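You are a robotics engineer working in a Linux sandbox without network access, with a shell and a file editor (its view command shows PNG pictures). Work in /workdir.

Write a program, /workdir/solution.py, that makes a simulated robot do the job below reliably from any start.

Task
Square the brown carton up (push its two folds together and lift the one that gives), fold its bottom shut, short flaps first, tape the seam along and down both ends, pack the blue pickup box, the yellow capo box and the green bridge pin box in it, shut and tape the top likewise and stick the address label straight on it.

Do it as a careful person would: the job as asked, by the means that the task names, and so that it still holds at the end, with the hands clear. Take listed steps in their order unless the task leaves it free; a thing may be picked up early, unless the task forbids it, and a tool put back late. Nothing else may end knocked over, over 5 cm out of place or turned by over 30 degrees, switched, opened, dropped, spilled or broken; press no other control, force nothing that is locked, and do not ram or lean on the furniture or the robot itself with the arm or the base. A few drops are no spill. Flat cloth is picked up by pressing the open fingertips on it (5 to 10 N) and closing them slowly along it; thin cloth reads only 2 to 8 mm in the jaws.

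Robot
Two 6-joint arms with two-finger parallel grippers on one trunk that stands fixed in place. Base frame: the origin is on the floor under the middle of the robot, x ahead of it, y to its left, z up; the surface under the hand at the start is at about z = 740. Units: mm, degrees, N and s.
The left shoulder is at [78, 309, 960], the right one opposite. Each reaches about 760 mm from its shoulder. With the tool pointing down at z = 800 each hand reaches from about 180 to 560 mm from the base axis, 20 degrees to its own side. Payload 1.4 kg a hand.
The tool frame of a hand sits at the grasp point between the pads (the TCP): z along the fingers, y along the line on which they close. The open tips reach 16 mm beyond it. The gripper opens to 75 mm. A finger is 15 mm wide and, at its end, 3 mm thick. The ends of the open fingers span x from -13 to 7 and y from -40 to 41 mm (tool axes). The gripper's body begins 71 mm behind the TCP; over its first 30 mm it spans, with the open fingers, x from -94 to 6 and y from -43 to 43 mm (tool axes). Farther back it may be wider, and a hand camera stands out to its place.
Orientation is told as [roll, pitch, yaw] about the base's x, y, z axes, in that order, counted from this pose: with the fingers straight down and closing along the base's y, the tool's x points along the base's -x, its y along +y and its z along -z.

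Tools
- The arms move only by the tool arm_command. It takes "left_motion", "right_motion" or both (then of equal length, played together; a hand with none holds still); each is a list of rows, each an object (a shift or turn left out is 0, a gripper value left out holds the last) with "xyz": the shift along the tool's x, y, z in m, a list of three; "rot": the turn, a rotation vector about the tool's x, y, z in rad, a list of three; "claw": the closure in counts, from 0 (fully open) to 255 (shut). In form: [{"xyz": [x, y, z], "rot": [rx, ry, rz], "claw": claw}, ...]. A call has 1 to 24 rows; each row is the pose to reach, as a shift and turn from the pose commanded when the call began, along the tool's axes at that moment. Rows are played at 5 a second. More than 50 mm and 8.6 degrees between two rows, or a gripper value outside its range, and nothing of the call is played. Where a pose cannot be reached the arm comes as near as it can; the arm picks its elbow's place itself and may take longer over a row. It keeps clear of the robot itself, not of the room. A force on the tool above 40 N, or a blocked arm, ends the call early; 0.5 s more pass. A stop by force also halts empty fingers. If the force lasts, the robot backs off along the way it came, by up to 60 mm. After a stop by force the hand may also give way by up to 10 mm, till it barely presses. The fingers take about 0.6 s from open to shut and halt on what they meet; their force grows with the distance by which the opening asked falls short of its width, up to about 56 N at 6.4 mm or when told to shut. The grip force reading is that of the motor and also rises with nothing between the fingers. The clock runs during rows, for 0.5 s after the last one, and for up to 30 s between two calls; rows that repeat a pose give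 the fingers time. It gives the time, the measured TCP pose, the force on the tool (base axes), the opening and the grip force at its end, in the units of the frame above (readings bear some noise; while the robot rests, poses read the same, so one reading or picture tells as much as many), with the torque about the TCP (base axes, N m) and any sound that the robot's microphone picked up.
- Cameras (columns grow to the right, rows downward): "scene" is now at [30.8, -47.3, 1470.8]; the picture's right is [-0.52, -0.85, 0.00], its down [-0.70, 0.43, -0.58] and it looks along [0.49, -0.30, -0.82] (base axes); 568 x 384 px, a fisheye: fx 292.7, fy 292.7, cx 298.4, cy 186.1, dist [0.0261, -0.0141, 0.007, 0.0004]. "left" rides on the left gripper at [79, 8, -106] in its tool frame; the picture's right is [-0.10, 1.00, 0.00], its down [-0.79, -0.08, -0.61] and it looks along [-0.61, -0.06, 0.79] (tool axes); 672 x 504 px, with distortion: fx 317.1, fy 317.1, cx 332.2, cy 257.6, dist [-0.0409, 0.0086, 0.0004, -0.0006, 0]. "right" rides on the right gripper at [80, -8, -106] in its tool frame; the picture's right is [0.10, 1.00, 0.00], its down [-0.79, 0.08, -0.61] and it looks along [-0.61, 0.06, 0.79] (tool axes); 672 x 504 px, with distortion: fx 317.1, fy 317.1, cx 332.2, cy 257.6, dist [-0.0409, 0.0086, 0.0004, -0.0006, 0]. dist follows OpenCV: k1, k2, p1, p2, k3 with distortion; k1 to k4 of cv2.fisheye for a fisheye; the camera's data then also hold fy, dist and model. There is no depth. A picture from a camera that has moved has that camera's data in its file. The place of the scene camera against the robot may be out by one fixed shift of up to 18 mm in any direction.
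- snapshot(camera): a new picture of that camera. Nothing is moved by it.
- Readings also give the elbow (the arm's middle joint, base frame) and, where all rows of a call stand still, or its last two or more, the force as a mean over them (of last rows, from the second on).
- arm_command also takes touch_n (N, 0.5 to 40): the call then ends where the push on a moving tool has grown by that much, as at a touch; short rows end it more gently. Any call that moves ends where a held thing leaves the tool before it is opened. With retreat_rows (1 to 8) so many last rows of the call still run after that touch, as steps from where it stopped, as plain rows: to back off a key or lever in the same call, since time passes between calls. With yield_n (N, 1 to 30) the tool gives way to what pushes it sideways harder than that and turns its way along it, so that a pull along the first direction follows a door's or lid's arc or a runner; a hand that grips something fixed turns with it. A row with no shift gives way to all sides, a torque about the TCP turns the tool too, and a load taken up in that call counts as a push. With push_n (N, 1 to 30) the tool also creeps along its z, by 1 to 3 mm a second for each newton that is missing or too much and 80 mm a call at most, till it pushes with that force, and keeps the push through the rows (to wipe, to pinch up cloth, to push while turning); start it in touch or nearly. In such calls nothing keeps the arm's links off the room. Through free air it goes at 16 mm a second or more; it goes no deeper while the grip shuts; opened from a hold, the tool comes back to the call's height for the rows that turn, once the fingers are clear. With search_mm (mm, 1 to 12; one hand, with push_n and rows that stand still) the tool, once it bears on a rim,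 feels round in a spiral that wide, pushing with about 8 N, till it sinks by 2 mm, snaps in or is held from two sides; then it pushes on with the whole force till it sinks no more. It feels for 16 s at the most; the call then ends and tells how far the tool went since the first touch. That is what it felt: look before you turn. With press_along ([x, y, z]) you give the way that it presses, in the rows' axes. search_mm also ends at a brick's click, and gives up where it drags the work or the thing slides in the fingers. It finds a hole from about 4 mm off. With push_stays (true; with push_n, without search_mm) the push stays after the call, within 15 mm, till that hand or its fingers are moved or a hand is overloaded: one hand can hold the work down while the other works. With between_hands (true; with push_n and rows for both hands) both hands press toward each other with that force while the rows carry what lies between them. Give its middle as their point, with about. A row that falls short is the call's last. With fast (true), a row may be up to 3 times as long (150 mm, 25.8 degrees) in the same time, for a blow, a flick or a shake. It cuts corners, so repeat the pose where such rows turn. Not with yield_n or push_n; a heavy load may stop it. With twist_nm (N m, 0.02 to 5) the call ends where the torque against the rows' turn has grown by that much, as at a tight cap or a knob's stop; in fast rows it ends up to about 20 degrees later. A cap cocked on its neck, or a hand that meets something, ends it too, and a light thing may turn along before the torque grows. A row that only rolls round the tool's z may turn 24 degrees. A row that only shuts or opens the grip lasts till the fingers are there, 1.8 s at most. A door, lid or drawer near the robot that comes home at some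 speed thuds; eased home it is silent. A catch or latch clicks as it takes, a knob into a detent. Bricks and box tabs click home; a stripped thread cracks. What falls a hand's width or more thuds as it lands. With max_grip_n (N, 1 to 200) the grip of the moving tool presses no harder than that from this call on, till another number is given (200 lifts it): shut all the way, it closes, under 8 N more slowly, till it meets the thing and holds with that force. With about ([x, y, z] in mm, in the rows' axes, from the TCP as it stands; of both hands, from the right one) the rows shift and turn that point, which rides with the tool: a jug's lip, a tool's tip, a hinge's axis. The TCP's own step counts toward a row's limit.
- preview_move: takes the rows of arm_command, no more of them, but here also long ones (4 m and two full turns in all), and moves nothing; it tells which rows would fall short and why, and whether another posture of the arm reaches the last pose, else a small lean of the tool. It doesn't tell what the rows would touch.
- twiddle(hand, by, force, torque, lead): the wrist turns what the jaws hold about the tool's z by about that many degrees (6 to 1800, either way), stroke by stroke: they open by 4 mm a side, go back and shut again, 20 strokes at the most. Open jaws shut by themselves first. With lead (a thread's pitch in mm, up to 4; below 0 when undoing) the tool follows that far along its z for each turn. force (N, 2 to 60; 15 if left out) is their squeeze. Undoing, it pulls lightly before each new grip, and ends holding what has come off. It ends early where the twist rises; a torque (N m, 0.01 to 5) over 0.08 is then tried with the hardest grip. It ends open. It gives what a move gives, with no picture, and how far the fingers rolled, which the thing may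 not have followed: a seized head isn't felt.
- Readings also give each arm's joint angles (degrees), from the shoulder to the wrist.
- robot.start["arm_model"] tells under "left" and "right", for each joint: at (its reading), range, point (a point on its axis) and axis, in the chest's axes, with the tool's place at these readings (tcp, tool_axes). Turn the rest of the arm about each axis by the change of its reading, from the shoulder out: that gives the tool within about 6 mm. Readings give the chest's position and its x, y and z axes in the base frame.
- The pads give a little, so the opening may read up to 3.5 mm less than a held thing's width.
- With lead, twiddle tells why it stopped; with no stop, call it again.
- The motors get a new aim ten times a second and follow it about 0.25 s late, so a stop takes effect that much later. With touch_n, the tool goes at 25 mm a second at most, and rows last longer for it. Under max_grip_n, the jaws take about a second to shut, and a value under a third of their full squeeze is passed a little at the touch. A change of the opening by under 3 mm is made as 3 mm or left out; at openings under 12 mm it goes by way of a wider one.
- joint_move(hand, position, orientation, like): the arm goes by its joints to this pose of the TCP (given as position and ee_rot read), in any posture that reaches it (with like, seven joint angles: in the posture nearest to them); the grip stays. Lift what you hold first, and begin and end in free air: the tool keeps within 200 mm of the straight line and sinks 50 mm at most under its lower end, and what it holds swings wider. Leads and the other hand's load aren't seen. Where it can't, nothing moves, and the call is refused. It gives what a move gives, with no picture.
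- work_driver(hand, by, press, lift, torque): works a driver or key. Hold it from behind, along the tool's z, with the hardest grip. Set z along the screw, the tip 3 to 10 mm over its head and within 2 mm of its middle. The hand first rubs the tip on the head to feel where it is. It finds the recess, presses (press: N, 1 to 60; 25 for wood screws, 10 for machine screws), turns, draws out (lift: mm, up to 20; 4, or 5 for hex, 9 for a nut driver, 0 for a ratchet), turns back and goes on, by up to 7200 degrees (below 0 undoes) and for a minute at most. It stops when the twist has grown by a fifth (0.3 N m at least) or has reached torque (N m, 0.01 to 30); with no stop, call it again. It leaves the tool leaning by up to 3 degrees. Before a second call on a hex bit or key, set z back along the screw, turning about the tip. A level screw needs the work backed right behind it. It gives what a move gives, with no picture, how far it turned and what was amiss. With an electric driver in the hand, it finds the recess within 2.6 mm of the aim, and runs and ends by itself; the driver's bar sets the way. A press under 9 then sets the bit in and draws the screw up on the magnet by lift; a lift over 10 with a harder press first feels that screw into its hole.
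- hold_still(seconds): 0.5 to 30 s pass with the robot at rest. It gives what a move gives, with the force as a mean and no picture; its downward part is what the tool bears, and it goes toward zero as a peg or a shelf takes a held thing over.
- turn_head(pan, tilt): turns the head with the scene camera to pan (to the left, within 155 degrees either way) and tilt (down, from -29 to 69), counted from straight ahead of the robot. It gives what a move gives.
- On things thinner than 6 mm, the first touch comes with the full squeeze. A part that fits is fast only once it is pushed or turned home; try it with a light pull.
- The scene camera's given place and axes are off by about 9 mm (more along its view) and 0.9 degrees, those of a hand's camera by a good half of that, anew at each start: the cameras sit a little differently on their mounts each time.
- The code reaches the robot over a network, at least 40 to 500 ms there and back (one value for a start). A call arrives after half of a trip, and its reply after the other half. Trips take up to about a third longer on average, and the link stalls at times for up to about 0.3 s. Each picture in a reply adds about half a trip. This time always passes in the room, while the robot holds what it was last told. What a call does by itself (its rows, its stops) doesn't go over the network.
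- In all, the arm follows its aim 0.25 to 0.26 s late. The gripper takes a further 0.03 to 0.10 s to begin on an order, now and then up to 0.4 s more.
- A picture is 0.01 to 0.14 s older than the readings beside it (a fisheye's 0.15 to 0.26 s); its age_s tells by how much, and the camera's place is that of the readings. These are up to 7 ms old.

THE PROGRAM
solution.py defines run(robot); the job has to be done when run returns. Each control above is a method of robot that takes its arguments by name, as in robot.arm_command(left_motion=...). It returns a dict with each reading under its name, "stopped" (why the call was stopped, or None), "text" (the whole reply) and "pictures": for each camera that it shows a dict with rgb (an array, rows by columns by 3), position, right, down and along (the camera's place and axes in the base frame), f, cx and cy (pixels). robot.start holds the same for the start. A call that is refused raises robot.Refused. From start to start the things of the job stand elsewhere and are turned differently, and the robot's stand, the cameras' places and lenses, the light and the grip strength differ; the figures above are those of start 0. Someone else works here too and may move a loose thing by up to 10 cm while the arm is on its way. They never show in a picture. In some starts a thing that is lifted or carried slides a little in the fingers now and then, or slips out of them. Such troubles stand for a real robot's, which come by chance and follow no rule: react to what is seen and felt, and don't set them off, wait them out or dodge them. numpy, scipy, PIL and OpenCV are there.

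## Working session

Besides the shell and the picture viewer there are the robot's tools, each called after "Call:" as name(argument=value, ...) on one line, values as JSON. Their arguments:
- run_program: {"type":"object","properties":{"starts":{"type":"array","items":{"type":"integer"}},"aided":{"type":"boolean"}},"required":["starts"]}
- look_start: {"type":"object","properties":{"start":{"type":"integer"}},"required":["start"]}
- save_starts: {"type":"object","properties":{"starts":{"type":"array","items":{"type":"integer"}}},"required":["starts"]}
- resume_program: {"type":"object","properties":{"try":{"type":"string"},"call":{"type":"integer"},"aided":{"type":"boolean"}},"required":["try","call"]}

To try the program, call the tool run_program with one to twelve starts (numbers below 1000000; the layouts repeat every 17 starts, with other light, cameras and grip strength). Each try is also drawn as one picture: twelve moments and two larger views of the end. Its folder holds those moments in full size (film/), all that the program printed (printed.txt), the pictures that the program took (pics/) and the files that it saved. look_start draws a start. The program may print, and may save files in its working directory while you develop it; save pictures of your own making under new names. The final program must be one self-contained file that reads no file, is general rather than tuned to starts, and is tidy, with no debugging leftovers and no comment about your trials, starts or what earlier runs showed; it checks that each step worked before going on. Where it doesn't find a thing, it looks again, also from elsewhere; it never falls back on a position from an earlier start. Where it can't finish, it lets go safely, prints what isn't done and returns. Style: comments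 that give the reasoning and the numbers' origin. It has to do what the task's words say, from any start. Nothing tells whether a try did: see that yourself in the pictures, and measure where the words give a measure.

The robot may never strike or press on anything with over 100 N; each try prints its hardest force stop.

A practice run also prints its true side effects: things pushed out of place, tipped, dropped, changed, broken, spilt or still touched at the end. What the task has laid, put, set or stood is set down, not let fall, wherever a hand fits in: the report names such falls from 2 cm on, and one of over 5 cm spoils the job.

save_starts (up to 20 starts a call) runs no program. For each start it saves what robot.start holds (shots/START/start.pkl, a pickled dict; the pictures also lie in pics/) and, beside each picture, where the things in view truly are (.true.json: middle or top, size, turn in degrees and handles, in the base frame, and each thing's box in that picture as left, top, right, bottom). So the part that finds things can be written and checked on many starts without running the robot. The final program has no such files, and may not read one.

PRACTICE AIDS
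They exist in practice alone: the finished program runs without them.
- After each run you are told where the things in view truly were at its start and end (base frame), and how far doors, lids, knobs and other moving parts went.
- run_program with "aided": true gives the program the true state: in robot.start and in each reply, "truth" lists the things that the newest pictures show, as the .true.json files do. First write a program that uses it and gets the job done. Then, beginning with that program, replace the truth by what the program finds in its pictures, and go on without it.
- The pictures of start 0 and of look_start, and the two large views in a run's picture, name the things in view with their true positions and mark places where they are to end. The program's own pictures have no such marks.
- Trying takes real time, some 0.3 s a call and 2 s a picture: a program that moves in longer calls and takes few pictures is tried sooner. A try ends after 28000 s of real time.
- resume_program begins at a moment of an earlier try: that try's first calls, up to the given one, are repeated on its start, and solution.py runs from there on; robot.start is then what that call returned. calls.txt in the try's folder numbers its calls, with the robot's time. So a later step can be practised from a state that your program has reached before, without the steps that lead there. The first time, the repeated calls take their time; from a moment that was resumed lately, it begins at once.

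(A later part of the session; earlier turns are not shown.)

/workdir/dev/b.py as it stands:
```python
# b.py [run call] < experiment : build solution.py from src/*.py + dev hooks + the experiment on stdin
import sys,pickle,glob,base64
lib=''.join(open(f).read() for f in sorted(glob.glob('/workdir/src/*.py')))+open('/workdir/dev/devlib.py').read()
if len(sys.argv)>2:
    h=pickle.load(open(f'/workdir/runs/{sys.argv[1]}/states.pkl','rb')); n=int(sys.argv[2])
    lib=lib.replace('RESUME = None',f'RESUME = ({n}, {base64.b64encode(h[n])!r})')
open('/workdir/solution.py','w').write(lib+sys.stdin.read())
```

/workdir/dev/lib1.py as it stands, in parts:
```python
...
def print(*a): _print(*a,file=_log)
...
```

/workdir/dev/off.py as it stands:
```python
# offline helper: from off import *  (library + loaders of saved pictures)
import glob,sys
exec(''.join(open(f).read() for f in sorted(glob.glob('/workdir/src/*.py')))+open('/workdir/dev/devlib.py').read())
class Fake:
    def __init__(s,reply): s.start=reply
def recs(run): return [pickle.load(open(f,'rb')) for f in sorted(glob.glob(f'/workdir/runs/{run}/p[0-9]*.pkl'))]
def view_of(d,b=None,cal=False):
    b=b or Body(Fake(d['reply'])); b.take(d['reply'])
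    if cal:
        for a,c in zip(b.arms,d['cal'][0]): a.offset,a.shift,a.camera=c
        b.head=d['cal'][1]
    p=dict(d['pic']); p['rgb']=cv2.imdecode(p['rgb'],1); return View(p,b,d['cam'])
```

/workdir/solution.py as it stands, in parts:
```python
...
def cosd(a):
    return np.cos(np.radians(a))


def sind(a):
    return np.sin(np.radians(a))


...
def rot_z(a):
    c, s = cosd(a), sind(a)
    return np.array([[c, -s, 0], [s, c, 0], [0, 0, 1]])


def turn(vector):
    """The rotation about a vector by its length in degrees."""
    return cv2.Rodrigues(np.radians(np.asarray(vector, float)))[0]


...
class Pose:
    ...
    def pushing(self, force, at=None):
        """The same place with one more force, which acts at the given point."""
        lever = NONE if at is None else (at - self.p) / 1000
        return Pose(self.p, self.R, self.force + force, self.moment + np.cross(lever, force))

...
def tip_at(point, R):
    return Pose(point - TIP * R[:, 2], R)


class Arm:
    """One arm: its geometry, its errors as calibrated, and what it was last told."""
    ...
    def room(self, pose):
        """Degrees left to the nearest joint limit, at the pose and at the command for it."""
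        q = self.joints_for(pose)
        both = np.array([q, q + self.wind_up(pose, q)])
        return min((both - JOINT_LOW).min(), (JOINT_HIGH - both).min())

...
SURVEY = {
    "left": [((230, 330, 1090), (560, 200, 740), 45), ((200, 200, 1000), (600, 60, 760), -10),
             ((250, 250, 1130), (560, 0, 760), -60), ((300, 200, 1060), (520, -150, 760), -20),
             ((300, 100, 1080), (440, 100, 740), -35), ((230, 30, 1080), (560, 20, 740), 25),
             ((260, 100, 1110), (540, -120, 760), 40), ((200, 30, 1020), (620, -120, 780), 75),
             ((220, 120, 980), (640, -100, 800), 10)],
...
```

Call:
run_program(starts=[11,10,3,0,1,2,4,5], aided=true)

```text
start 11: the program ran to its end; ended at 77 s after 43 calls; force stops 0; side effects: none; picture: runs/030_start11/film.png
truly, at the start (base frame, mm): brown carton middle [386.0, -157.0, 742.0], turned -86.0 degrees; blue pickup box middle [261.0, 81.0, 758.0], turned 111.0 degrees; brown carton inside top [342.0, -160.0, 818.0], turned -86.0 degrees; yellow capo box middle [411.0, 72.0, 754.0], turned 136.0 degrees; green bridge pin box middle [453.0, 190.0, 753.0], turned 128.0 degrees; address label middle [584.0, 97.0, 815.0], turned -85.0 degrees; knurled brass nut middle [256.0, 400.0, 756.0], turned -90.0 degrees; chrome dome knob middle [310.0, 410.0, 749.0], turned -90.0 degrees; knurled brass nut middle [256.0, 350.0, 756.0], turned -90.0 degrees; new potentiometer middle [363.0, 417.0, 758.0], turned -90.0 degrees; chrome dome knob middle [310.0, 350.0, 749.0], turned -90.0 degrees; nut rail middle [256.0, 350.0, 747.0], turned -90.0 degrees; brown carton left bottom flap middle [299.0, -128.0, 748.0], turned to 0.0 degrees (shut 90.0, open 0.0); brown carton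 front bottom flap middle [298.0, -163.0, 742.0], turned to 0.0 degrees (shut 90.0, open 0.0); new potentiometer middle [363.0, 349.0, 758.0], turned -90.0 degrees; knurled brass nut middle [256.0, 300.0, 756.0], turned -90.0 degrees
truly, at the end (base frame, mm): brown carton middle [386.0, -157.0, 742.0], turned -86.0 degrees; blue pickup box middle [261.0, 81.0, 758.0], turned 111.0 degrees; brown carton inside top [342.0, -160.0, 818.0], turned -86.0 degrees; yellow capo box middle [411.0, 72.0, 754.0], turned 136.0 degrees; green bridge pin box middle [453.0, 190.0, 753.0], turned 128.0 degrees; address label middle [584.0, 97.0, 815.0], turned -85.0 degrees; bass side tuner middle [281.0, -700.0, 766.0], turned -90.0 degrees; chrome dome knob middle [310.0, 410.0, 749.0], turned -90.0 degrees; nut rail middle [256.0, 350.0, 747.0], turned -90.0 degrees; bass side tuner middle [281.0, -755.0, 766.0], turned -90.0 degrees; treble side tuner middle [355.0, -700.0, 766.0], turned -90.0 degrees; chrome dome knob middle [310.0, 350.0, 749.0], turned -90.0 degrees; tuner block middle [318.0, -757.0, 756.0], turned -90.0 degrees; new potentiometer middle [363.0, 417.0, 758.0], turned -90.0 degrees; bass side tuner middle [281.0, -810.0, 766.0], turned -90.0 degrees; treble side tuner middle [355.0, -755.0, 766.0], turned -90.0 degrees
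truly, parts that move: brown carton left bottom flap turns from 90 (shut) to 0 (open) degrees: 0 at the start, 0 to 0 on the way, 0 at the end; brown carton front bottom flap turns from 90 (shut) to 0 (open) degrees: 0 at the start, 0 to 0 on the way, 0 at the end; brown carton back bottom flap turns from 90 (shut) to 0 (open) degrees: 0 at the start, 0 to 0 on the way, 0 at the end; brown carton left wall turns from 90 (shut) to 0 (open) degrees: 2 at the start, 2 to 2 on the way, 2 at the end; brown carton left top flap turns from 90 (shut) to 0 (open) degrees: 0 at the start, 0 to 0 on the way, 0 at the end; brown carton front top flap turns from 90 (shut) to 0 (open) degrees: 0 at the start, 0 to 0 on the way, 0 at the end; brown carton back wall turns from 90 (shut) to 0 (open) degrees: 178 at the start, 178 to 178 on the way, 178 at the end; brown carton back top flap turns from 90 (shut) to 0 (open) degrees: 0 at the start, 0 to 0 on the way, 0 at the end

start 10: the program ran to its end; ended at 90 s after 43 calls; force stops 0; side effects: none; picture: runs/030_start10/film.png
truly, at the start (base frame, mm): brown carton middle [533.0, -158.0, 742.0], turned -113.0 degrees; blue pickup box middle [406.0, 75.0, 758.0], turned -62.0 degrees; brown carton inside top [492.0, -140.0, 818.0], turned -113.0 degrees; yellow capo box middle [536.0, 53.0, 754.0], turned 124.0 degrees; green bridge pin box middle [639.0, 43.0, 753.0], turned 71.0 degrees; address label middle [728.0, 29.0, 815.0], turned -95.0 degrees; brown carton back bottom flap middle [393.0, -261.0, 751.0], turned to 0.0 degrees (shut 90.0, open 0.0); knurled brass nut middle [406.0, 300.0, 756.0], turned -90.0 degrees; brown carton back wall middle [475.0, -296.0, 751.0], turned to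 178.0 degrees (shut 90.0, open 0.0); brown carton front bottom flap middle [451.0, -123.0, 742.0], turned to 0.0 degrees (shut 90.0, open 0.0); chrome dome knob middle [460.0, 310.0, 749.0], turned -90.0 degrees; knurled brass nut middle [406.0, 250.0, 756.0], turned -90.0 degrees; brown carton left bottom flap middle [469.0, -92.0, 748.0], turned to 0.0 degrees (shut 90.0, open 0.0); nut rail middle [406.0, 250.0, 747.0], turned -90.0 degrees; new potentiometer middle [513.0, 317.0, 758.0], turned -90.0 degrees; chrome dome knob middle [460.0, 250.0, 749.0], turned -90.0 degrees
truly, at the end (base frame, mm): brown carton middle [533.0, -158.0, 742.0], turned -113.0 degrees; blue pickup box middle [406.0, 75.0, 758.0], turned -62.0 degrees; brown carton inside top [492.0, -140.0, 818.0], turned -113.0 degrees; yellow capo box middle [536.0, 53.0, 754.0], turned 124.0 degrees; green bridge pin box middle [639.0, 43.0, 753.0], turned 71.0 degrees; address label middle [728.0, 29.0, 815.0], turned -95.0 degrees; brown carton right bottom flap middle [383.0, -295.0, 744.0], turned to -0.0 degrees (shut 90.0, open 0.0)
truly, parts that move: brown carton back bottom flap turns from 90 (shut) to 0 (open) degrees: 0 at the start, 0 to 0 on the way, 0 at the end; brown carton back wall turns from 90 (shut) to 0 (open) degrees: 178 at the start, 178 to 178 on the way, 178 at the end; brown carton front bottom flap turns from 90 (shut) to 0 (open) degrees: 0 at the start, 0 to 0 on the way, 0 at the end; brown carton left bottom flap turns from 90 (shut) to 0 (open) degrees: 0 at the start, 0 to 0 on the way, 0 at the end; brown carton left wall turns from 90 (shut) to 0 (open) degrees: 2 at the start, 2 to 2 on the way, 2 at the end; brown carton right bottom flap turns from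 90 (shut) to 0 (open) degrees: -0 at the start, -0 to -0 on the way, -0 at the end; brown carton back top flap turns from 90 (shut) to 0 (open) degrees: 0 at the start, 0 to 0 on the way, 0 at the end; brown carton right wall turns from 90 (shut) to 0 (open) degrees: 2 at the start, 2 to 2 on the way, 2 at the end

start 3: the program ran to its end; ended at 71 s after 43 calls; force stops 0; side effects: none; picture: runs/030_start3/film.png
truly, at the start (base frame, mm): brown carton middle [345.0, -100.0, 742.0], turned -76.0 degrees; blue pickup box middle [238.0, 213.0, 758.0], turned -95.0 degrees; brown carton inside top [302.0, -110.0, 818.0], turned -76.0 degrees; yellow capo box middle [369.0, 104.0, 754.0], turned -88.0 degrees; green bridge pin box middle [474.0, 131.0, 753.0], turned 139.0 degrees; address label middle [580.0, 146.0, 815.0], turned -96.0 degrees; brown carton left wall middle [337.0, -65.0, 748.0], turned to 2.0 degrees (shut 90.0, open 0.0); brown carton left bottom flap middle [254.0, -86.0, 748.0], turned to 0.0 degrees (shut 90.0, open 0.0); brown carton front bottom flap middle [259.0, -121.0, 742.0], turned to 0.0 degrees (shut 90.0, open 0.0); brown carton left top flap middle [419.0, -45.0, 748.0], turned to 0.0 degrees (shut 90.0, open 0.0); brown carton front top flap middle [431.0, -78.0, 742.0], turned to 0.0 degrees (shut 90.0, open 0.0); brown carton back wall middle [381.0, -245.0, 751.0], turned to 178.0 degrees (shut 90.0, open 0.0); brown carton back bottom flap middle [295.0, -266.0, 751.0], turned to 0.0 degrees (shut 90.0, open 0.0); brown carton back top flap middle [467.0, -224.0, 751.0], turned to 0.0 degrees (shut 90.0, open 0.0); new potentiometer middle [313.0, 331.0, 758.0], turned -90.0 degrees; cream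 coil cover middle [372.0, 330.0, 749.0], turned -90.0 degrees
truly, at the end (base frame, mm): blue pickup box middle [238.0, 213.0, 758.0], turned -95.0 degrees; brown carton inside top [302.0, -110.0, 818.0], turned -76.0 degrees; yellow capo box middle [369.0, 104.0, 754.0], turned -88.0 degrees; green bridge pin box middle [474.0, 131.0, 753.0], turned 139.0 degrees; address label middle [580.0, 146.0, 815.0], turned -96.0 degrees; bass side tuner middle [231.0, -650.0, 766.0], turned -90.0 degrees; knurled brass nut middle [206.0, 450.0, 756.0], turned -90.0 degrees; bass side tuner middle [231.0, -705.0, 766.0], turned -90.0 degrees; treble side tuner middle [305.0, -650.0, 766.0], turned -90.0 degrees; chrome dome knob middle [260.0, 460.0, 749.0], turned -90.0 degrees; nut rail middle [206.0, 400.0, 747.0], turned -90.0 degrees; tuner block middle [268.0, -707.0, 756.0], turned -90.0 degrees; bass side tuner middle [231.0, -760.0, 766.0], turned -90.0 degrees; treble side tuner middle [305.0, -705.0, 766.0], turned -90.0 degrees; chrome dome knob middle [260.0, 400.0, 749.0], turned -90.0 degrees; new potentiometer middle [313.0, 467.0, 758.0], turned -90.0 degrees
truly, parts that move: brown carton left wall turns from 90 (shut) to 0 (open) degrees: 2 at the start, 2 to 2 on the way, 2 at the end; brown carton left bottom flap turns from 90 (shut) to 0 (open) degrees: 0 at the start, 0 to 0 on the way, 0 at the end; brown carton front bottom flap turns from 90 (shut) to 0 (open) degrees: 0 at the start, 0 to 0 on the way, 0 at the end; brown carton left top flap turns from 90 (shut) to 0 (open) degrees: 0 at the start, 0 to 0 on the way, 0 at the end; brown carton front top flap turns from 90 (shut) to 0 (open) degrees: 0 at the start, 0 to 0 on the way, 0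 at the end; brown carton back wall turns from 90 (shut) to 0 (open) degrees: 178 at the start, 178 to 178 on the way, 178 at the end; brown carton back bottom flap turns from 90 (shut) to 0 (open) degrees: 0 at the start, 0 to 0 on the way, 0 at the end; brown carton back top flap turns from 90 (shut) to 0 (open) degrees: 0 at the start, 0 to 0 on the way, 0 at the end

start 0: the program ran to its end; ended at 71 s after 43 calls; force stops 0; side effects: none; picture: runs/030_start0/film.png
truly, at the start (base frame, mm): brown carton middle [316.0, -141.0, 742.0], turned -73.0 degrees; blue pickup box middle [301.0, 97.0, 758.0], turned 33.0 degrees; brown carton inside top [274.0, -154.0, 818.0], turned -73.0 degrees; yellow capo box middle [437.0, 114.0, 754.0], turned 108.0 degrees; green bridge pin box middle [465.0, 1.0, 753.0], turned -165.0 degrees; address label middle [571.0, 99.0, 815.0], turned -75.0 degrees; knurled brass nut middle [256.0, 350.0, 756.0], turned -90.0 degrees; chrome dome knob middle [310.0, 360.0, 749.0], turned -90.0 degrees; brown carton left wall middle [306.0, -107.0, 748.0], turned to 2.0 degrees (shut 90.0, open 0.0); brown carton left bottom flap middle [225.0, -132.0, 748.0], turned to 0.0 degrees (shut 90.0, open 0.0); brown carton front bottom flap middle [232.0, -167.0, 742.0], turned to 0.0 degrees (shut 90.0, open 0.0); new potentiometer middle [363.0, 367.0, 758.0], turned -90.0 degrees; knurled brass nut middle [256.0, 300.0, 756.0], turned -90.0 degrees; chrome dome knob middle [310.0, 300.0, 749.0], turned -90.0 degrees; brown carton back wall middle [361.0, -284.0, 751.0], turned to 178.0 degrees (shut 90.0, open 0.0); brown carton left top flap middle [387.0, -82.0, 748.0], turned to 0.0 degrees (shut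 90.0, open 0.0)
truly, at the end (base frame, mm): blue pickup box middle [301.0, 97.0, 758.0], turned 33.0 degrees; brown carton inside top [274.0, -154.0, 818.0], turned -73.0 degrees; yellow capo box middle [437.0, 114.0, 754.0], turned 108.0 degrees; green bridge pin box middle [465.0, 1.0, 753.0], turned -165.0 degrees; address label middle [571.0, 99.0, 815.0], turned -75.0 degrees; bass side tuner middle [281.0, -750.0, 766.0], turned -90.0 degrees; bass side tuner middle [281.0, -805.0, 766.0], turned -90.0 degrees; brown carton back bottom flap middle [276.0, -310.0, 751.0], turned to 0.0 degrees (shut 90.0, open 0.0); treble side tuner middle [355.0, -750.0, 766.0], turned -90.0 degrees; chrome dome knob middle [310.0, 360.0, 749.0], turned -90.0 degrees; nut rail middle [256.0, 300.0, 747.0], turned -90.0 degrees; tuner block middle [318.0, -807.0, 756.0], turned -90.0 degrees; treble side tuner middle [355.0, -805.0, 766.0], turned -90.0 degrees; bass side tuner middle [281.0, -860.0, 766.0], turned -90.0 degrees; new potentiometer middle [363.0, 367.0, 758.0], turned -90.0 degrees; chrome dome knob middle [310.0, 300.0, 749.0], turned -90.0 degrees
truly, parts that move: brown carton left wall turns from 90 (shut) to 0 (open) degrees: 2 at the start, 2 to 2 on the way, 2 at the end; brown carton left bottom flap turns from 90 (shut) to 0 (open) degrees: 0 at the start, 0 to 0 on the way, 0 at the end; brown carton front bottom flap turns from 90 (shut) to 0 (open) degrees: 0 at the start, 0 to 0 on the way, 0 at the end; brown carton back wall turns from 90 (shut) to 0 (open) degrees: 178 at the start, 178 to 178 on the way, 178 at the end; brown carton left top flap turns from 90 (shut) to 0 (open) degrees: 0 at the start, 0 to 0 on the way, 0 at the end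; brown carton back bottom flap turns from 90 (shut) to 0 (open) degrees: 0 at the start, 0 to 0 on the way, 0 at the end; brown carton front top flap turns from 90 (shut) to 0 (open) degrees: 0 at the start, 0 to 0 on the way, 0 at the end; brown carton back top flap turns from 90 (shut) to 0 (open) degrees: 0 at the start, 0 to 0 on the way, 0 at the end

start 1: the program ran to its end; ended at 79 s after 43 calls; force stops 0; side effects: none; picture: runs/030_start1/film.png
truly, at the start (base frame, mm): blue pickup box middle [223.0, 50.0, 758.0], turned -92.0 degrees; brown carton inside top [325.0, -210.0, 818.0], turned -93.0 degrees; yellow capo box middle [308.0, 50.0, 754.0], turned -89.0 degrees; green bridge pin box middle [411.0, 80.0, 753.0], turned -6.0 degrees; address label middle [528.0, 50.0, 815.0], turned -90.0 degrees; new potentiometer middle [313.0, 367.0, 758.0], turned -90.0 degrees; chrome dome knob middle [260.0, 360.0, 749.0], turned -90.0 degrees; knurled brass nut middle [206.0, 350.0, 756.0], turned -90.0 degrees; bare single coil middle [372.0, 345.0, 749.0], turned -90.0 degrees; new potentiometer middle [313.0, 299.0, 758.0], turned -90.0 degrees; chrome dome knob middle [260.0, 300.0, 749.0], turned -90.0 degrees; knurled brass nut middle [206.0, 300.0, 756.0], turned -90.0 degrees; brown carton front bottom flap middle [281.0, -207.0, 742.0], turned to 0.0 degrees (shut 90.0, open 0.0); brown carton left bottom flap middle [287.0, -172.0, 748.0], turned to 0.0 degrees (shut 90.0, open 0.0); brown carton left wall middle [372.0, -177.0, 748.0], turned to 2.0 degrees (shut 90.0, open 0.0); nut rail middle [206.0, 300.0, 747.0], turned -90.0 degrees
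truly, at the end (base frame, mm): brown carton middle [370.0, -212.0, 742.0], turned -93.0 degrees; blue pickup box middle [223.0, 50.0, 758.0], turned -92.0 degrees; brown carton inside top [325.0, -210.0, 818.0], turned -93.0 degrees; yellow capo box middle [308.0, 50.0, 754.0], turned -89.0 degrees; green bridge pin box middle [411.0, 80.0, 753.0], turned -6.0 degrees; address label middle [528.0, 50.0, 815.0], turned -90.0 degrees; bass side tuner middle [231.0, -750.0, 766.0], turned -90.0 degrees; treble side tuner middle [305.0, -750.0, 766.0], turned -90.0 degrees; bass side tuner middle [231.0, -805.0, 766.0], turned -90.0 degrees; chrome dome knob middle [260.0, 360.0, 749.0], turned -90.0 degrees; brown carton back bottom flap middle [272.0, -357.0, 751.0], turned to 0.0 degrees (shut 90.0, open 0.0); red tape gun middle [357.0, -556.0, 769.0], turned 2.0 degrees; nut rail middle [206.0, 300.0, 747.0], turned -90.0 degrees; tuner block middle [268.0, -807.0, 756.0], turned -90.0 degrees; new potentiometer middle [313.0, 367.0, 758.0], turned -90.0 degrees; treble side tuner middle [305.0, -805.0, 766.0], turned -90.0 degrees
truly, parts that move: brown carton front bottom flap turns from 90 (shut) to 0 (open) degrees: 0 at the start, 0 to 0 on the way, 0 at the end; brown carton left bottom flap turns from 90 (shut) to 0 (open) degrees: 0 at the start, 0 to 0 on the way, 0 at the end; brown carton left wall turns from 90 (shut) to 0 (open) degrees: 2 at the start, 2 to 2 on the way, 2 at the end; brown carton back bottom flap turns from 90 (shut) to 0 (open) degrees: 0 at the start, 0 to 0 on the way, 0 at the end; brown carton back wall turns from 90 (shut) to 0 (open) degrees: 178 at the start, 178 to 178 on the way, 178 at the end; brown carton left top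 flap turns from 90 (shut) to 0 (open) degrees: 0 at the start, 0 to 0 on the way, 0 at the end; brown carton front top flap turns from 90 (shut) to 0 (open) degrees: 0 at the start, 0 to 0 on the way, 0 at the end; brown carton back top flap turns from 90 (shut) to 0 (open) degrees: 0 at the start, 0 to 0 on the way, 0 at the end

start 2: the program ran to its end; ended at 69 s after 43 calls; force stops 0; side effects: none; picture: runs/030_start2/film.png
truly, at the start (base frame, mm): brown carton middle [414.0, -90.0, 742.0], turned -88.0 degrees; blue pickup box middle [367.0, 196.0, 758.0], turned -94.0 degrees; brown carton inside top [370.0, -91.0, 818.0], turned -88.0 degrees; yellow capo box middle [480.0, 97.0, 754.0], turned -87.0 degrees; green bridge pin box middle [575.0, 79.0, 753.0], turned -49.0 degrees; address label middle [700.0, 174.0, 815.0], turned -105.0 degrees; brown carton front bottom flap middle [325.0, -92.0, 742.0], turned to 0.0 degrees (shut 90.0, open 0.0); brown carton left bottom flap middle [328.0, -57.0, 748.0], turned to 0.0 degrees (shut 90.0, open 0.0); knurled brass nut middle [356.0, 350.0, 756.0], turned -90.0 degrees; brown carton back bottom flap middle [329.0, -242.0, 751.0], turned to 0.0 degrees (shut 90.0, open 0.0); chrome dome knob middle [410.0, 340.0, 749.0], turned -90.0 degrees; brown carton left wall middle [413.0, -54.0, 748.0], turned to 2.0 degrees (shut 90.0, open 0.0); new potentiometer middle [463.0, 331.0, 758.0], turned -90.0 degrees; brown carton back wall middle [418.0, -239.0, 751.0], turned to 178.0 degrees (shut 90.0, open 0.0); knurled brass nut middle [356.0, 400.0, 756.0], turned -90.0 degrees; nut rail middle [356.0, 400.0, 747.0], turned -90.0 degrees
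truly, at the end (base frame, mm): blue pickup box middle [367.0, 196.0, 758.0], turned -94.0 degrees; brown carton inside top [370.0, -91.0, 818.0], turned -88.0 degrees; yellow capo box middle [480.0, 97.0, 754.0], turned -87.0 degrees; green bridge pin box middle [575.0, 79.0, 753.0], turned -49.0 degrees; address label middle [700.0, 174.0, 815.0], turned -105.0 degrees; bass side tuner middle [382.0, -650.0, 766.0], turned -90.0 degrees; bass side tuner middle [382.0, -705.0, 766.0], turned -90.0 degrees; nut rail middle [356.0, 400.0, 747.0], turned -90.0 degrees; bass side tuner middle [382.0, -760.0, 766.0], turned -90.0 degrees; chrome dome knob middle [410.0, 460.0, 749.0], turned -90.0 degrees; tuner block middle [418.0, -707.0, 756.0], turned -90.0 degrees; treble side tuner middle [455.0, -650.0, 766.0], turned -90.0 degrees; treble side tuner middle [455.0, -705.0, 766.0], turned -90.0 degrees; chrome dome knob middle [410.0, 400.0, 749.0], turned -90.0 degrees; treble side tuner middle [455.0, -760.0, 766.0], turned -90.0 degrees; new potentiometer middle [463.0, 467.0, 758.0], turned -90.0 degrees
truly, parts that move: brown carton front bottom flap turns from 90 (shut) to 0 (open) degrees: 0 at the start, 0 to 0 on the way, 0 at the end; brown carton left bottom flap turns from 90 (shut) to 0 (open) degrees: 0 at the start, 0 to 0 on the way, 0 at the end; brown carton back bottom flap turns from 90 (shut) to 0 (open) degrees: 0 at the start, 0 to 0 on the way, 0 at the end; brown carton left wall turns from 90 (shut) to 0 (open) degrees: 2 at the start, 2 to 2 on the way, 2 at the end; brown carton back wall turns from 90 (shut) to 0 (open) degrees: 178 at the start, 178 to 178 on the way, 178 at the end; brown carton left top flap turns from 90 (shut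) to 0 (open) degrees: 0 at the start, 0 to 0 on the way, 0 at the end; brown carton front top flap turns from 90 (shut) to 0 (open) degrees: 0 at the start, 0 to 0 on the way, 0 at the end; brown carton back top flap turns from 90 (shut) to 0 (open) degrees: 0 at the start, 0 to 0 on the way, 0 at the end

start 4: the program ran to its end; ended at 86 s after 43 calls; force stops 0; side effects: none; picture: runs/030_start4/film.png
truly, at the start (base frame, mm): brown carton middle [376.0, -22.0, 742.0], turned -88.0 degrees; blue pickup box middle [379.0, 268.0, 758.0], turned -40.0 degrees; brown carton inside top [332.0, -23.0, 818.0], turned -88.0 degrees; yellow capo box middle [353.0, 153.0, 754.0], turned -171.0 degrees; green bridge pin box middle [542.0, 133.0, 753.0], turned -126.0 degrees; address label middle [647.0, 233.0, 815.0], turned -104.0 degrees; brown carton front bottom flap middle [288.0, -24.0, 742.0], turned to 0.0 degrees (shut 90.0, open 0.0); brown carton left bottom flap middle [291.0, 11.0, 748.0], turned to 0.0 degrees (shut 90.0, open 0.0); brown carton back bottom flap middle [292.0, -174.0, 751.0], turned to 0.0 degrees (shut 90.0, open 0.0); brown carton left wall middle [375.0, 13.0, 748.0], turned to 2.0 degrees (shut 90.0, open 0.0); chrome dome knob middle [360.0, 390.0, 749.0], turned -90.0 degrees; new potentiometer middle [413.0, 381.0, 758.0], turned -90.0 degrees; knurled brass nut middle [306.0, 400.0, 756.0], turned -90.0 degrees; brown carton back wall middle [381.0, -172.0, 751.0], turned to 178.0 degrees (shut 90.0, open 0.0); brown carton left top flap middle [460.0, 16.0, 748.0], turned to 0.0 degrees (shut 90.0, open 0.0); cream coil cover middle [472.0, 380.0, 749.0], turned -90.0 degrees
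truly, at the end (base frame, mm): blue pickup box middle [379.0, 268.0, 758.0], turned -40.0 degrees; brown carton inside top [332.0, -23.0, 818.0], turned -88.0 degrees; yellow capo box middle [353.0, 153.0, 754.0], turned -171.0 degrees; green bridge pin box middle [542.0, 133.0, 753.0], turned -126.0 degrees; address label middle [647.0, 233.0, 815.0], turned -104.0 degrees; nut rail middle [306.0, 450.0, 747.0], turned -90.0 degrees; bass side tuner middle [331.0, -600.0, 766.0], turned -90.0 degrees; bass side tuner middle [332.0, -655.0, 766.0], turned -90.0 degrees; chrome dome knob middle [360.0, 510.0, 749.0], turned -90.0 degrees; chrome dome knob middle [360.0, 450.0, 749.0], turned -90.0 degrees; bass side tuner middle [332.0, -710.0, 766.0], turned -90.0 degrees; tuner block middle [368.0, -657.0, 756.0], turned -90.0 degrees; chrome dome knob middle [360.0, 390.0, 749.0], turned -90.0 degrees; treble side tuner middle [405.0, -600.0, 766.0], turned -90.0 degrees; new potentiometer middle [413.0, 517.0, 758.0], turned -90.0 degrees; treble side tuner middle [405.0, -655.0, 766.0], turned -90.0 degrees
truly, parts that move: brown carton front bottom flap turns from 90 (shut) to 0 (open) degrees: 0 at the start, 0 to 0 on the way, 0 at the end; brown carton left bottom flap turns from 90 (shut) to 0 (open) degrees: 0 at the start, 0 to 0 on the way, 0 at the end; brown carton back bottom flap turns from 90 (shut) to 0 (open) degrees: 0 at the start, 0 to 0 on the way, 0 at the end; brown carton left wall turns from 90 (shut) to 0 (open) degrees: 2 at the start, 2 to 2 on the way, 2 at the end; brown carton back wall turns from 90 (shut) to 0 (open) degrees: 178 at the start, 178 to 178 on the way, 178 at the end; brown carton left top flap turns from 90 (shut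) to 0 (open) degrees: 0 at the start, 0 to 0 on the way, 0 at the end; brown carton front top flap turns from 90 (shut) to 0 (open) degrees: 0 at the start, 0 to 0 on the way, 0 at the end; brown carton back top flap turns from 90 (shut) to 0 (open) degrees: 0 at the start, 0 to 0 on the way, 0 at the end

start 5: the program ran to its end; ended at 72 s after 43 calls; force stops 0; side effects: none; picture: runs/030_start5/film.png
truly, at the start (base frame, mm): brown carton middle [351.0, -13.0, 742.0], turned -79.0 degrees; blue pickup box middle [277.0, 197.0, 758.0], turned -77.0 degrees; brown carton inside top [307.0, -22.0, 818.0], turned -79.0 degrees; yellow capo box middle [381.0, 208.0, 754.0], turned -127.0 degrees; green bridge pin box middle [529.0, 238.0, 753.0], turned 121.0 degrees; address label middle [626.0, 160.0, 815.0], turned -79.0 degrees; brown carton left bottom flap middle [261.0, 5.0, 748.0], turned to 0.0 degrees (shut 90.0, open 0.0); brown carton front bottom flap middle [264.0, -30.0, 742.0], turned to 0.0 degrees (shut 90.0, open 0.0); brown carton left wall middle [345.0, 21.0, 748.0], turned to 2.0 degrees (shut 90.0, open 0.0); brown carton back bottom flap middle [292.0, -177.0, 751.0], turned to 0.0 degrees (shut 90.0, open 0.0); new potentiometer middle [363.0, 331.0, 758.0], turned -90.0 degrees; chrome dome knob middle [310.0, 340.0, 749.0], turned -90.0 degrees; cream coil cover middle [422.0, 330.0, 749.0], turned -90.0 degrees; brown carton back wall middle [379.0, -161.0, 751.0], turned to 178.0 degrees (shut 90.0, open 0.0); knurled brass nut middle [256.0, 350.0, 756.0], turned -90.0 degrees; brown carton left top flap middle [428.0, 37.0, 748.0], turned to 0.0 degrees (shut 90.0, open 0.0)
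truly, at the end (base frame, mm): blue pickup box middle [277.0, 197.0, 758.0], turned -77.0 degrees; brown carton inside top [307.0, -22.0, 818.0], turned -79.0 degrees; yellow capo box middle [381.0, 208.0, 754.0], turned -127.0 degrees; green bridge pin box middle [529.0, 238.0, 753.0], turned 121.0 degrees; address label middle [626.0, 160.0, 815.0], turned -79.0 degrees; bass side tuner middle [282.0, -650.0, 766.0], turned -90.0 degrees; nut rail middle [256.0, 400.0, 747.0], turned -90.0 degrees; bass side tuner middle [282.0, -705.0, 766.0], turned -90.0 degrees; chrome dome knob middle [310.0, 460.0, 749.0], turned -90.0 degrees; treble side tuner middle [355.0, -650.0, 766.0], turned -90.0 degrees; chrome dome knob middle [310.0, 400.0, 749.0], turned -90.0 degrees; bass side tuner middle [282.0, -760.0, 766.0], turned -90.0 degrees; tuner block middle [318.0, -707.0, 756.0], turned -90.0 degrees; new potentiometer middle [363.0, 467.0, 758.0], turned -90.0 degrees; treble side tuner middle [355.0, -705.0, 766.0], turned -90.0 degrees; chrome dome knob middle [310.0, 340.0, 749.0], turned -90.0 degrees
truly, parts that move: brown carton left bottom flap turns from 90 (shut) to 0 (open) degrees: 0 at the start, 0 to 0 on the way, 0 at the end; brown carton front bottom flap turns from 90 (shut) to 0 (open) degrees: 0 at the start, 0 to 0 on the way, 0 at the end; brown carton left wall turns from 90 (shut) to 0 (open) degrees: 2 at the start, 2 to 2 on the way, 2 at the end; brown carton back bottom flap turns from 90 (shut) to 0 (open) degrees: 0 at the start, 0 to 0 on the way, 0 at the end; brown carton back wall turns from 90 (shut) to 0 (open) degrees: 178 at the start, 178 to 178 on the way, 178 at the end; brown carton left top flap turns from 90 (shut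) to 0 (open) degrees: 0 at the start, 0 to 0 on the way, 0 at the end; brown carton front top flap turns from 90 (shut) to 0 (open) degrees: 0 at the start, 0 to 0 on the way, 0 at the end; brown carton back top flap turns from 90 (shut) to 0 (open) degrees: 0 at the start, 0 to 0 on the way, 0 at the end
```

```bash
cd /workdir; for d in runs/030_*; do echo $d; tail -2 $d/log.txt | cut -c1-420; done; head -14 runs/030_start11/log.txt | cut -c1-110
```

```text
runs/030_start0
calib [-0.11, 0.45, -0.09, -3.65, 0.2, -1.46, -12.3, -6.58, 3.28, 4.11, 0.6, 3.88, 0.18, -0.37, -0.28, -0.19, 0.09, 0.52, -1.17, 0.52, -5.47, -1.56, -0.09, 2.9, 5.9, -0.59, -7.97, -0.01, -0.2, -0.24, -8.17, -4.91, 9.59, 0.1, -0.63, 0.46] play [0.1 0.1 0.  0.1 0.1 0.1] 911 [240 178 240 290 153 224 225 183 157 179  79 296 323 265 202 282 267 183 313 236]
miss 0.25503074936133663 time 8.128025531768799 38.85521340370178
runs/030_start1
calib [0.1, 0.71, -0.12, -0.52, 0.93, 2.09, -6.82, 3.93, 4.08, -2.01, 2.4, 4.7, 0.04, -0.09, -0.2, -0.45, 0.65, 0.63, -0.48, -1.06, -0.39, -3.59, 3.34, 5.88, -7.25, -5.39, -6.97, -0.18, -0.09, 0.14, 3.53, -3.31, 12.11, -1.89, -1.28, -0.5] play [0.1 0.1 0.  0.1 0.1 0.1] 972 [236 208 261 284 191 155 199 177 182 181 124 308 319 222 221 344 280 228 297 242]
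miss 0.27760638253672987 time 8.698698043823242 41.75355339050293
runs/030_start10
calib [0.34, 0.12, 0.05, -4.74, 1.37, -4.19, -17.7, -8.23, 2.27, 7.2, 2.65, -4.66, 0.02, -0.01, -0.01, 0.2, -0.04, -0.15, 3.16, 1.67, -2.48, 11.38, 0.13, -2.79, -7.04, -0.5, 0.03, 0.73, 0.07, 0.05, -7.65, -2.91, 1.63, -0.53, -0.48, 0.6] play [0.1 0.1 0.  0.1 0.2 0.1] 962 [282 182 257 233 155 194 243 136 151 160  73 287 347 272 212 270 267 231 277 269]
miss 0.27650217659830745 time 9.155817747116089 44.345378398895264
runs/030_start11
calib [-0.26, 0.26, 0.24, 1.37, -0.22, -1.87, 3.96, -6.12, -2.79, -0.76, -0.23, -3.29, -0.52, -0.11, -0.05, -0.01, -0.01, 0.17, 2.18, 1.1, -1.4, 7.22, -1.3, -5.77, -1.03, -3.88, -0.99, -0.07, 0.06, 0.17, -3.48, 4.55, -11.56, -0.21, 0.4, 0.44] play [0.1 0.1 0.  0.1 0.1 0.1] 875 [283  89 151 206 111 133 136 112 131 105  96 335 376 234 222 276 285 247 376 268]
miss 0.2442097772333729 time 7.5817530155181885 38.807090044021606
runs/030_start2
calib [-0.16, 0.38, 0.66, -3.9, 0.1, 0.22, -5.39, -5.41, 2.96, 5.18, -6.68, -1.96, 0.12, -0.42, -0.07, -0.32, 0.27, 0.61, -1.42, -0.14, 3.4, 3.55, -4.87, 0.55, -0.26, 6.09, -0.12, -0.13, 0.23, 0.01, -8.44, 2.23, 1.95, -0.59, 0.4, -0.51] play [0.1 0.1 0.  0.1 0.1 0.1] 1013 [239 175 268 295 185 242 250 218 211 222 105 353 356 225 197 324 335 261 351 239]
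miss 0.27070323905969546 time 7.473958730697632 36.93488359451294
runs/030_start3
calib [-0.39, 0.41, 0.02, -3.68, 1.12, -3.41, -7.72, 2.35, 2.93, -6.67, -4.56, -0.28, -0.04, 0.17, 0.34, -0.5, 0.07, 0.55, -2.63, -2.58, -1.61, 4.37, 5.34, -0.38, 0.77, -4.64, -7.55, -0.59, -0.48, -0.23, 5.28, -2.3, 4.2, -1.05, 0.39, -0.29] play [0.1 0.1 0.  0.1 0.2 0.1] 685 [207 116 181 257 153 195 210 202 204 191  63 151 175 128 161 150 183 156 180 198]
miss 0.25024760441143584 time 7.957610130310059 39.75886583328247
runs/030_start4
calib [-0.45, 0.14, 0.41, 5.67, -1.75, 2.39, 16.41, 2.38, 1.09, 5.1, -0.79, 1.36, 0.36, 0.05, 0.04, -0.14, 0.42, 0.25, -0.02, 1.02, 2.22, -8.54, 0.76, 4.7, 1.61, 5.38, -1.18, -0.15, -0.06, -0.21, 4.1, 7.07, 0.68, -0.83, 0.42, -0.03] play [0.1 0.1 0.  0.1 0.1 0.1] 866 [241 155 238 274 124 209 191 218 232 191  88 210 262 156 194 236 262 201 232 230]
miss 0.2523330325618039 time 7.50955605506897 42.460651874542236
runs/030_start5
calib [-0.21, 0.3, 0.33, 2.2, -2.23, 1.77, 4.87, 4.83, 4.64, -1.05, 1.73, 3.19, 0.22, 0.06, -0.05, -0.16, 0.57, 0.23, 2.33, 1.62, 1.24, 1.51, 2.56, 7.99, 1.54, 4.78, -8.83, -0.31, 0.29, 0.07, 7.14, 8.63, 6.33, -0.71, 0.12, -0.04] play [0.1 0.1 0.  0.1 0.1 0.1] 875 [235 143 224 298 130 218 185 167 200 194  98 260 310 181 208 236 302 276 298 230]
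miss 0.26062700592563726 time 9.407719373703003 39.90544080734253
2 l goal [ 90. 560. 950.] err [1.9 3.  2.7] [ 0.6 -0.2 -0.2] F [0. 0. 0.] [0.6, -0.3, 0.9] w 75.2
2 r goal [  90. -560.  950.] err [-0.4  2.   1.4] [-0.1  0.5 -0.1] F [0. 0. 0.] [0.3, -2.4, 0.2] w 75.2
4 l goal [ 316.2  260.4 1016.4] err [ 1.   0.2 -0.8] [-0.2  0.1  0.2] F [0. 0. 0.] [0.6, -0.5, -0.3] w 75.2
6 l goal [322.4 156.  972. ] err [-1.9 -1.  -1.2] [0.1 0.3 0. ] F [0. 0. 0.] [-0.5, 0.8, 0.8] w 75.2
8 l goal [ 355.   203.5 1062.9] err [-0.9 -0.1 -0.1] [0.2 0.3 0.1] F [0. 0. 0.] [0.5, 0.2, 0.6] w 75.2
10 l goal [ 371.9   96.5 1017.2] err [-0.8  1.1 -1.4] [0.1 0.5 0. ] F [0. 0. 0.] [-1.1, 0.0, 0.0] w 75.2
12 l goal [382.1 115.8 976.5] err [-0.6 -0.4  0.7] [ 0.  -0.  -0.1] F [0. 0. 0.] [-2.5, -0.1, -1.1] w 75.2
14 l goal [ 340.6    2.9 1011.1] err [-1.5 -0.2 -0.1] [-0.   0.2 -0.1] F [0. 0. 0.] [-2.0, 3.7, -2.1] w 75.2
16 l goal [ 325.6    8.9 1038.6] err [ 0.9  0.1 -1.6] [0.5 0.3 0. ] F [0. 0. 0.] [1.3, -2.0, 0.4] w 75.2
18 l goal [293.  -45.3 961.9] err [ 2.   1.6 -1.2] [-0.3  0.4  0.1] F [0. 0. 0.] [-0.1, 0.9, 0.5] w 75.2
20 l goal [330.   45.9 969.5] err [ 0.3 -0.1 -0.4] [ 0.2  0.2 -0.1] F [0. 0. 0.] [1.3, -2.5, 0.6] w 75.2
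22 l goal [ 90. 560. 950.] err [ 0.9 -1.6  0.4] [-0.2 -0.1 -0.2] F [0. 0. 0.] [-0.5, -1.1, -1.3] w 75.2
23 r goal [ 324.4 -423.  1005.6] err [-17.3 -19.4  -8.6] [  5.1   1.5 -12.4] F [0. 0. 0.] [-0.6, -0.6, 0.3] w 
24 r goal [ 324.4 -423.  1005.6] err [ 0.1  0.2 -0. ] [ 0.2 -0.  -0. ] F [0. 0. 0.] [1.1, -1.0, 0.7] w 75.2
```

```bash
cd /workdir
cd dev; cat > ../tmp/turnplan.py <<'E'
import sys; sys.path.insert(0,'/workdir/dev')
from off import *
def best(arm,c0,c1,top,yaw,total,lams=range(0,360,15),bmax=(42,50),N=12):
    u=rot_z(yaw)@X; v=rot_z(yaw)@Y; n=-arm.side*u; out=[]
    B=np.arange(-50,51,5.)
    for lam in lams:
        S=np.zeros((N+3,len(B)))
        for i in range(N+3):
            t=np.clip((i-1)/N,0,1); c=c0 if i==0 else c1 if i==N+2 else top
            l=turn(u*(lam+total*t))@v
            for j,b in enumerate(B):
                z=cosd(b)*n+sind(b)*np.cross(n,l); R=np.column_stack([np.cross(l,z),l,z])
                P=tip_at(c-n*(113.5+7.5*abs(sind(b))),R).pushing(n*8)
                lim=bmax[1] if R[:,0]@n>0 else bmax[0]
                low=min((P.p+R@q)[2] for q in([-94,43,-71],[-94,-43,-71],[100,0,-110],[-80,0,-200],[-10,0,-200],[-44,35,-200],[-44,-35,-200]))
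                S[i,j]=min(arm.room(P),(low-790)/2) if abs(b)<=lim else -99
        V=S[0].copy(); back=[]
        for i in range(1,N+3):
            M=np.where(abs(B[:,None]-B[None])<=(15 if total>100 or total<-100 else 10),V[None],-999); back.append(M.argmax(1)); V=np.minimum(M.max(1),S[i])
        j=V.argmax(); js=[j]
        for k in back[::-1]: js.append(k[js[-1]])
        out.append((round(V.max()),round(S.min(0).max()),lam,B[js[::-1]].astype(int).tolist()))
    return max(out),max(o[1] for o in out)
if __name__=='__main__':
  for x,y,yaw in((316,-141,-73),(386,-157,-86),(370,-212,-93),(376,-22,-88),(480,-150,-100),(533,-158,-113)):
    for name,total,z0,z1 in(('first',-90,818,865),('flip',180,865,792),('flip-',-180,865,792)):
        print(x,y,yaw,name,*[(lambda r:(r[0][0],r[0][2],r[0][3][0],r[0][3][-1],'const',r[1]))(best(Arm(h),np.array([x,y,z0]),np.array([x,y,z1]),np.array([x,y,930.]),yaw,total)) for h in('left','right')])
E
time python ../tmp/turnplan.py
```

```text
316 -141 -73 first (16, 45, -40, -40, 'const', 16) (-9, 75, 50, 40, 'const', -9)
316 -141 -73 flip (-13, 240, 40, -40, 'const', -34) (-31, 270, -25, 15, 'const', -62)
316 -141 -73 flip- (-16, 60, -40, 50, 'const', -25) (-34, 90, 45, 5, 'const', -39)
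386 -157 -86 first (16, 45, -40, -40, 'const', 16) (-7, 75, 50, 40, 'const', -7)
386 -157 -86 flip (2, 240, 30, -40, 'const', -18) (-36, 270, 5, 10, 'const', -42)
386 -157 -86 flip- (-4, 105, 15, -30, 'const', -13) (-36, 90, 35, 5, 'const', -42)
370 -212 -93 first (16, 45, -40, -40, 'const', 15) (-6, 75, 50, 40, 'const', -6)
370 -212 -93 flip (2, 240, 35, -40, 'const', -13) (-30, 270, -25, 15, 'const', -54)
370 -212 -93 flip- (-4, 105, 10, -25, 'const', -12) (-33, 90, 35, 5, 'const', -38)
376 -22 -88 first (9, 45, -40, -30, 'const', 2) (1, 255, -10, -40, 'const', 1)
376 -22 -88 flip (3, 225, 45, -40, 'const', -32) (-19, 135, -20, 45, 'const', -44)
376 -22 -88 flip- (4, 0, -40, 50, 'const', -26) (-19, 315, 25, -40, 'const', -28)
480 -150 -100 first (10, 75, -35, -25, 'const', 7) (-2, 255, -20, -40, 'const', -4)
480 -150 -100 flip (3, 225, 45, -40, 'const', -10) (-32, 45, 35, -40, 'const', -36)
480 -150 -100 flip- (4, 0, -40, 50, 'const', -10) (-32, 270, -15, 0, 'const', -40)
533 -158 -113 first (-31, 300, 40, 45, 'const', -32) (10, 240, -40, -30, 'const', 5)
533 -158 -113 flip (-53, 315, 50, -10, 'const', -56) (1, 60, 50, -40, 'const', -13)
533 -158 -113 flip- (-53, 345, 45, 30, 'const', -54) (1, 180, -40, 50, 'const', -12)
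real	0m57.140s
user	0m57.159s
sys	0m0.040s
```

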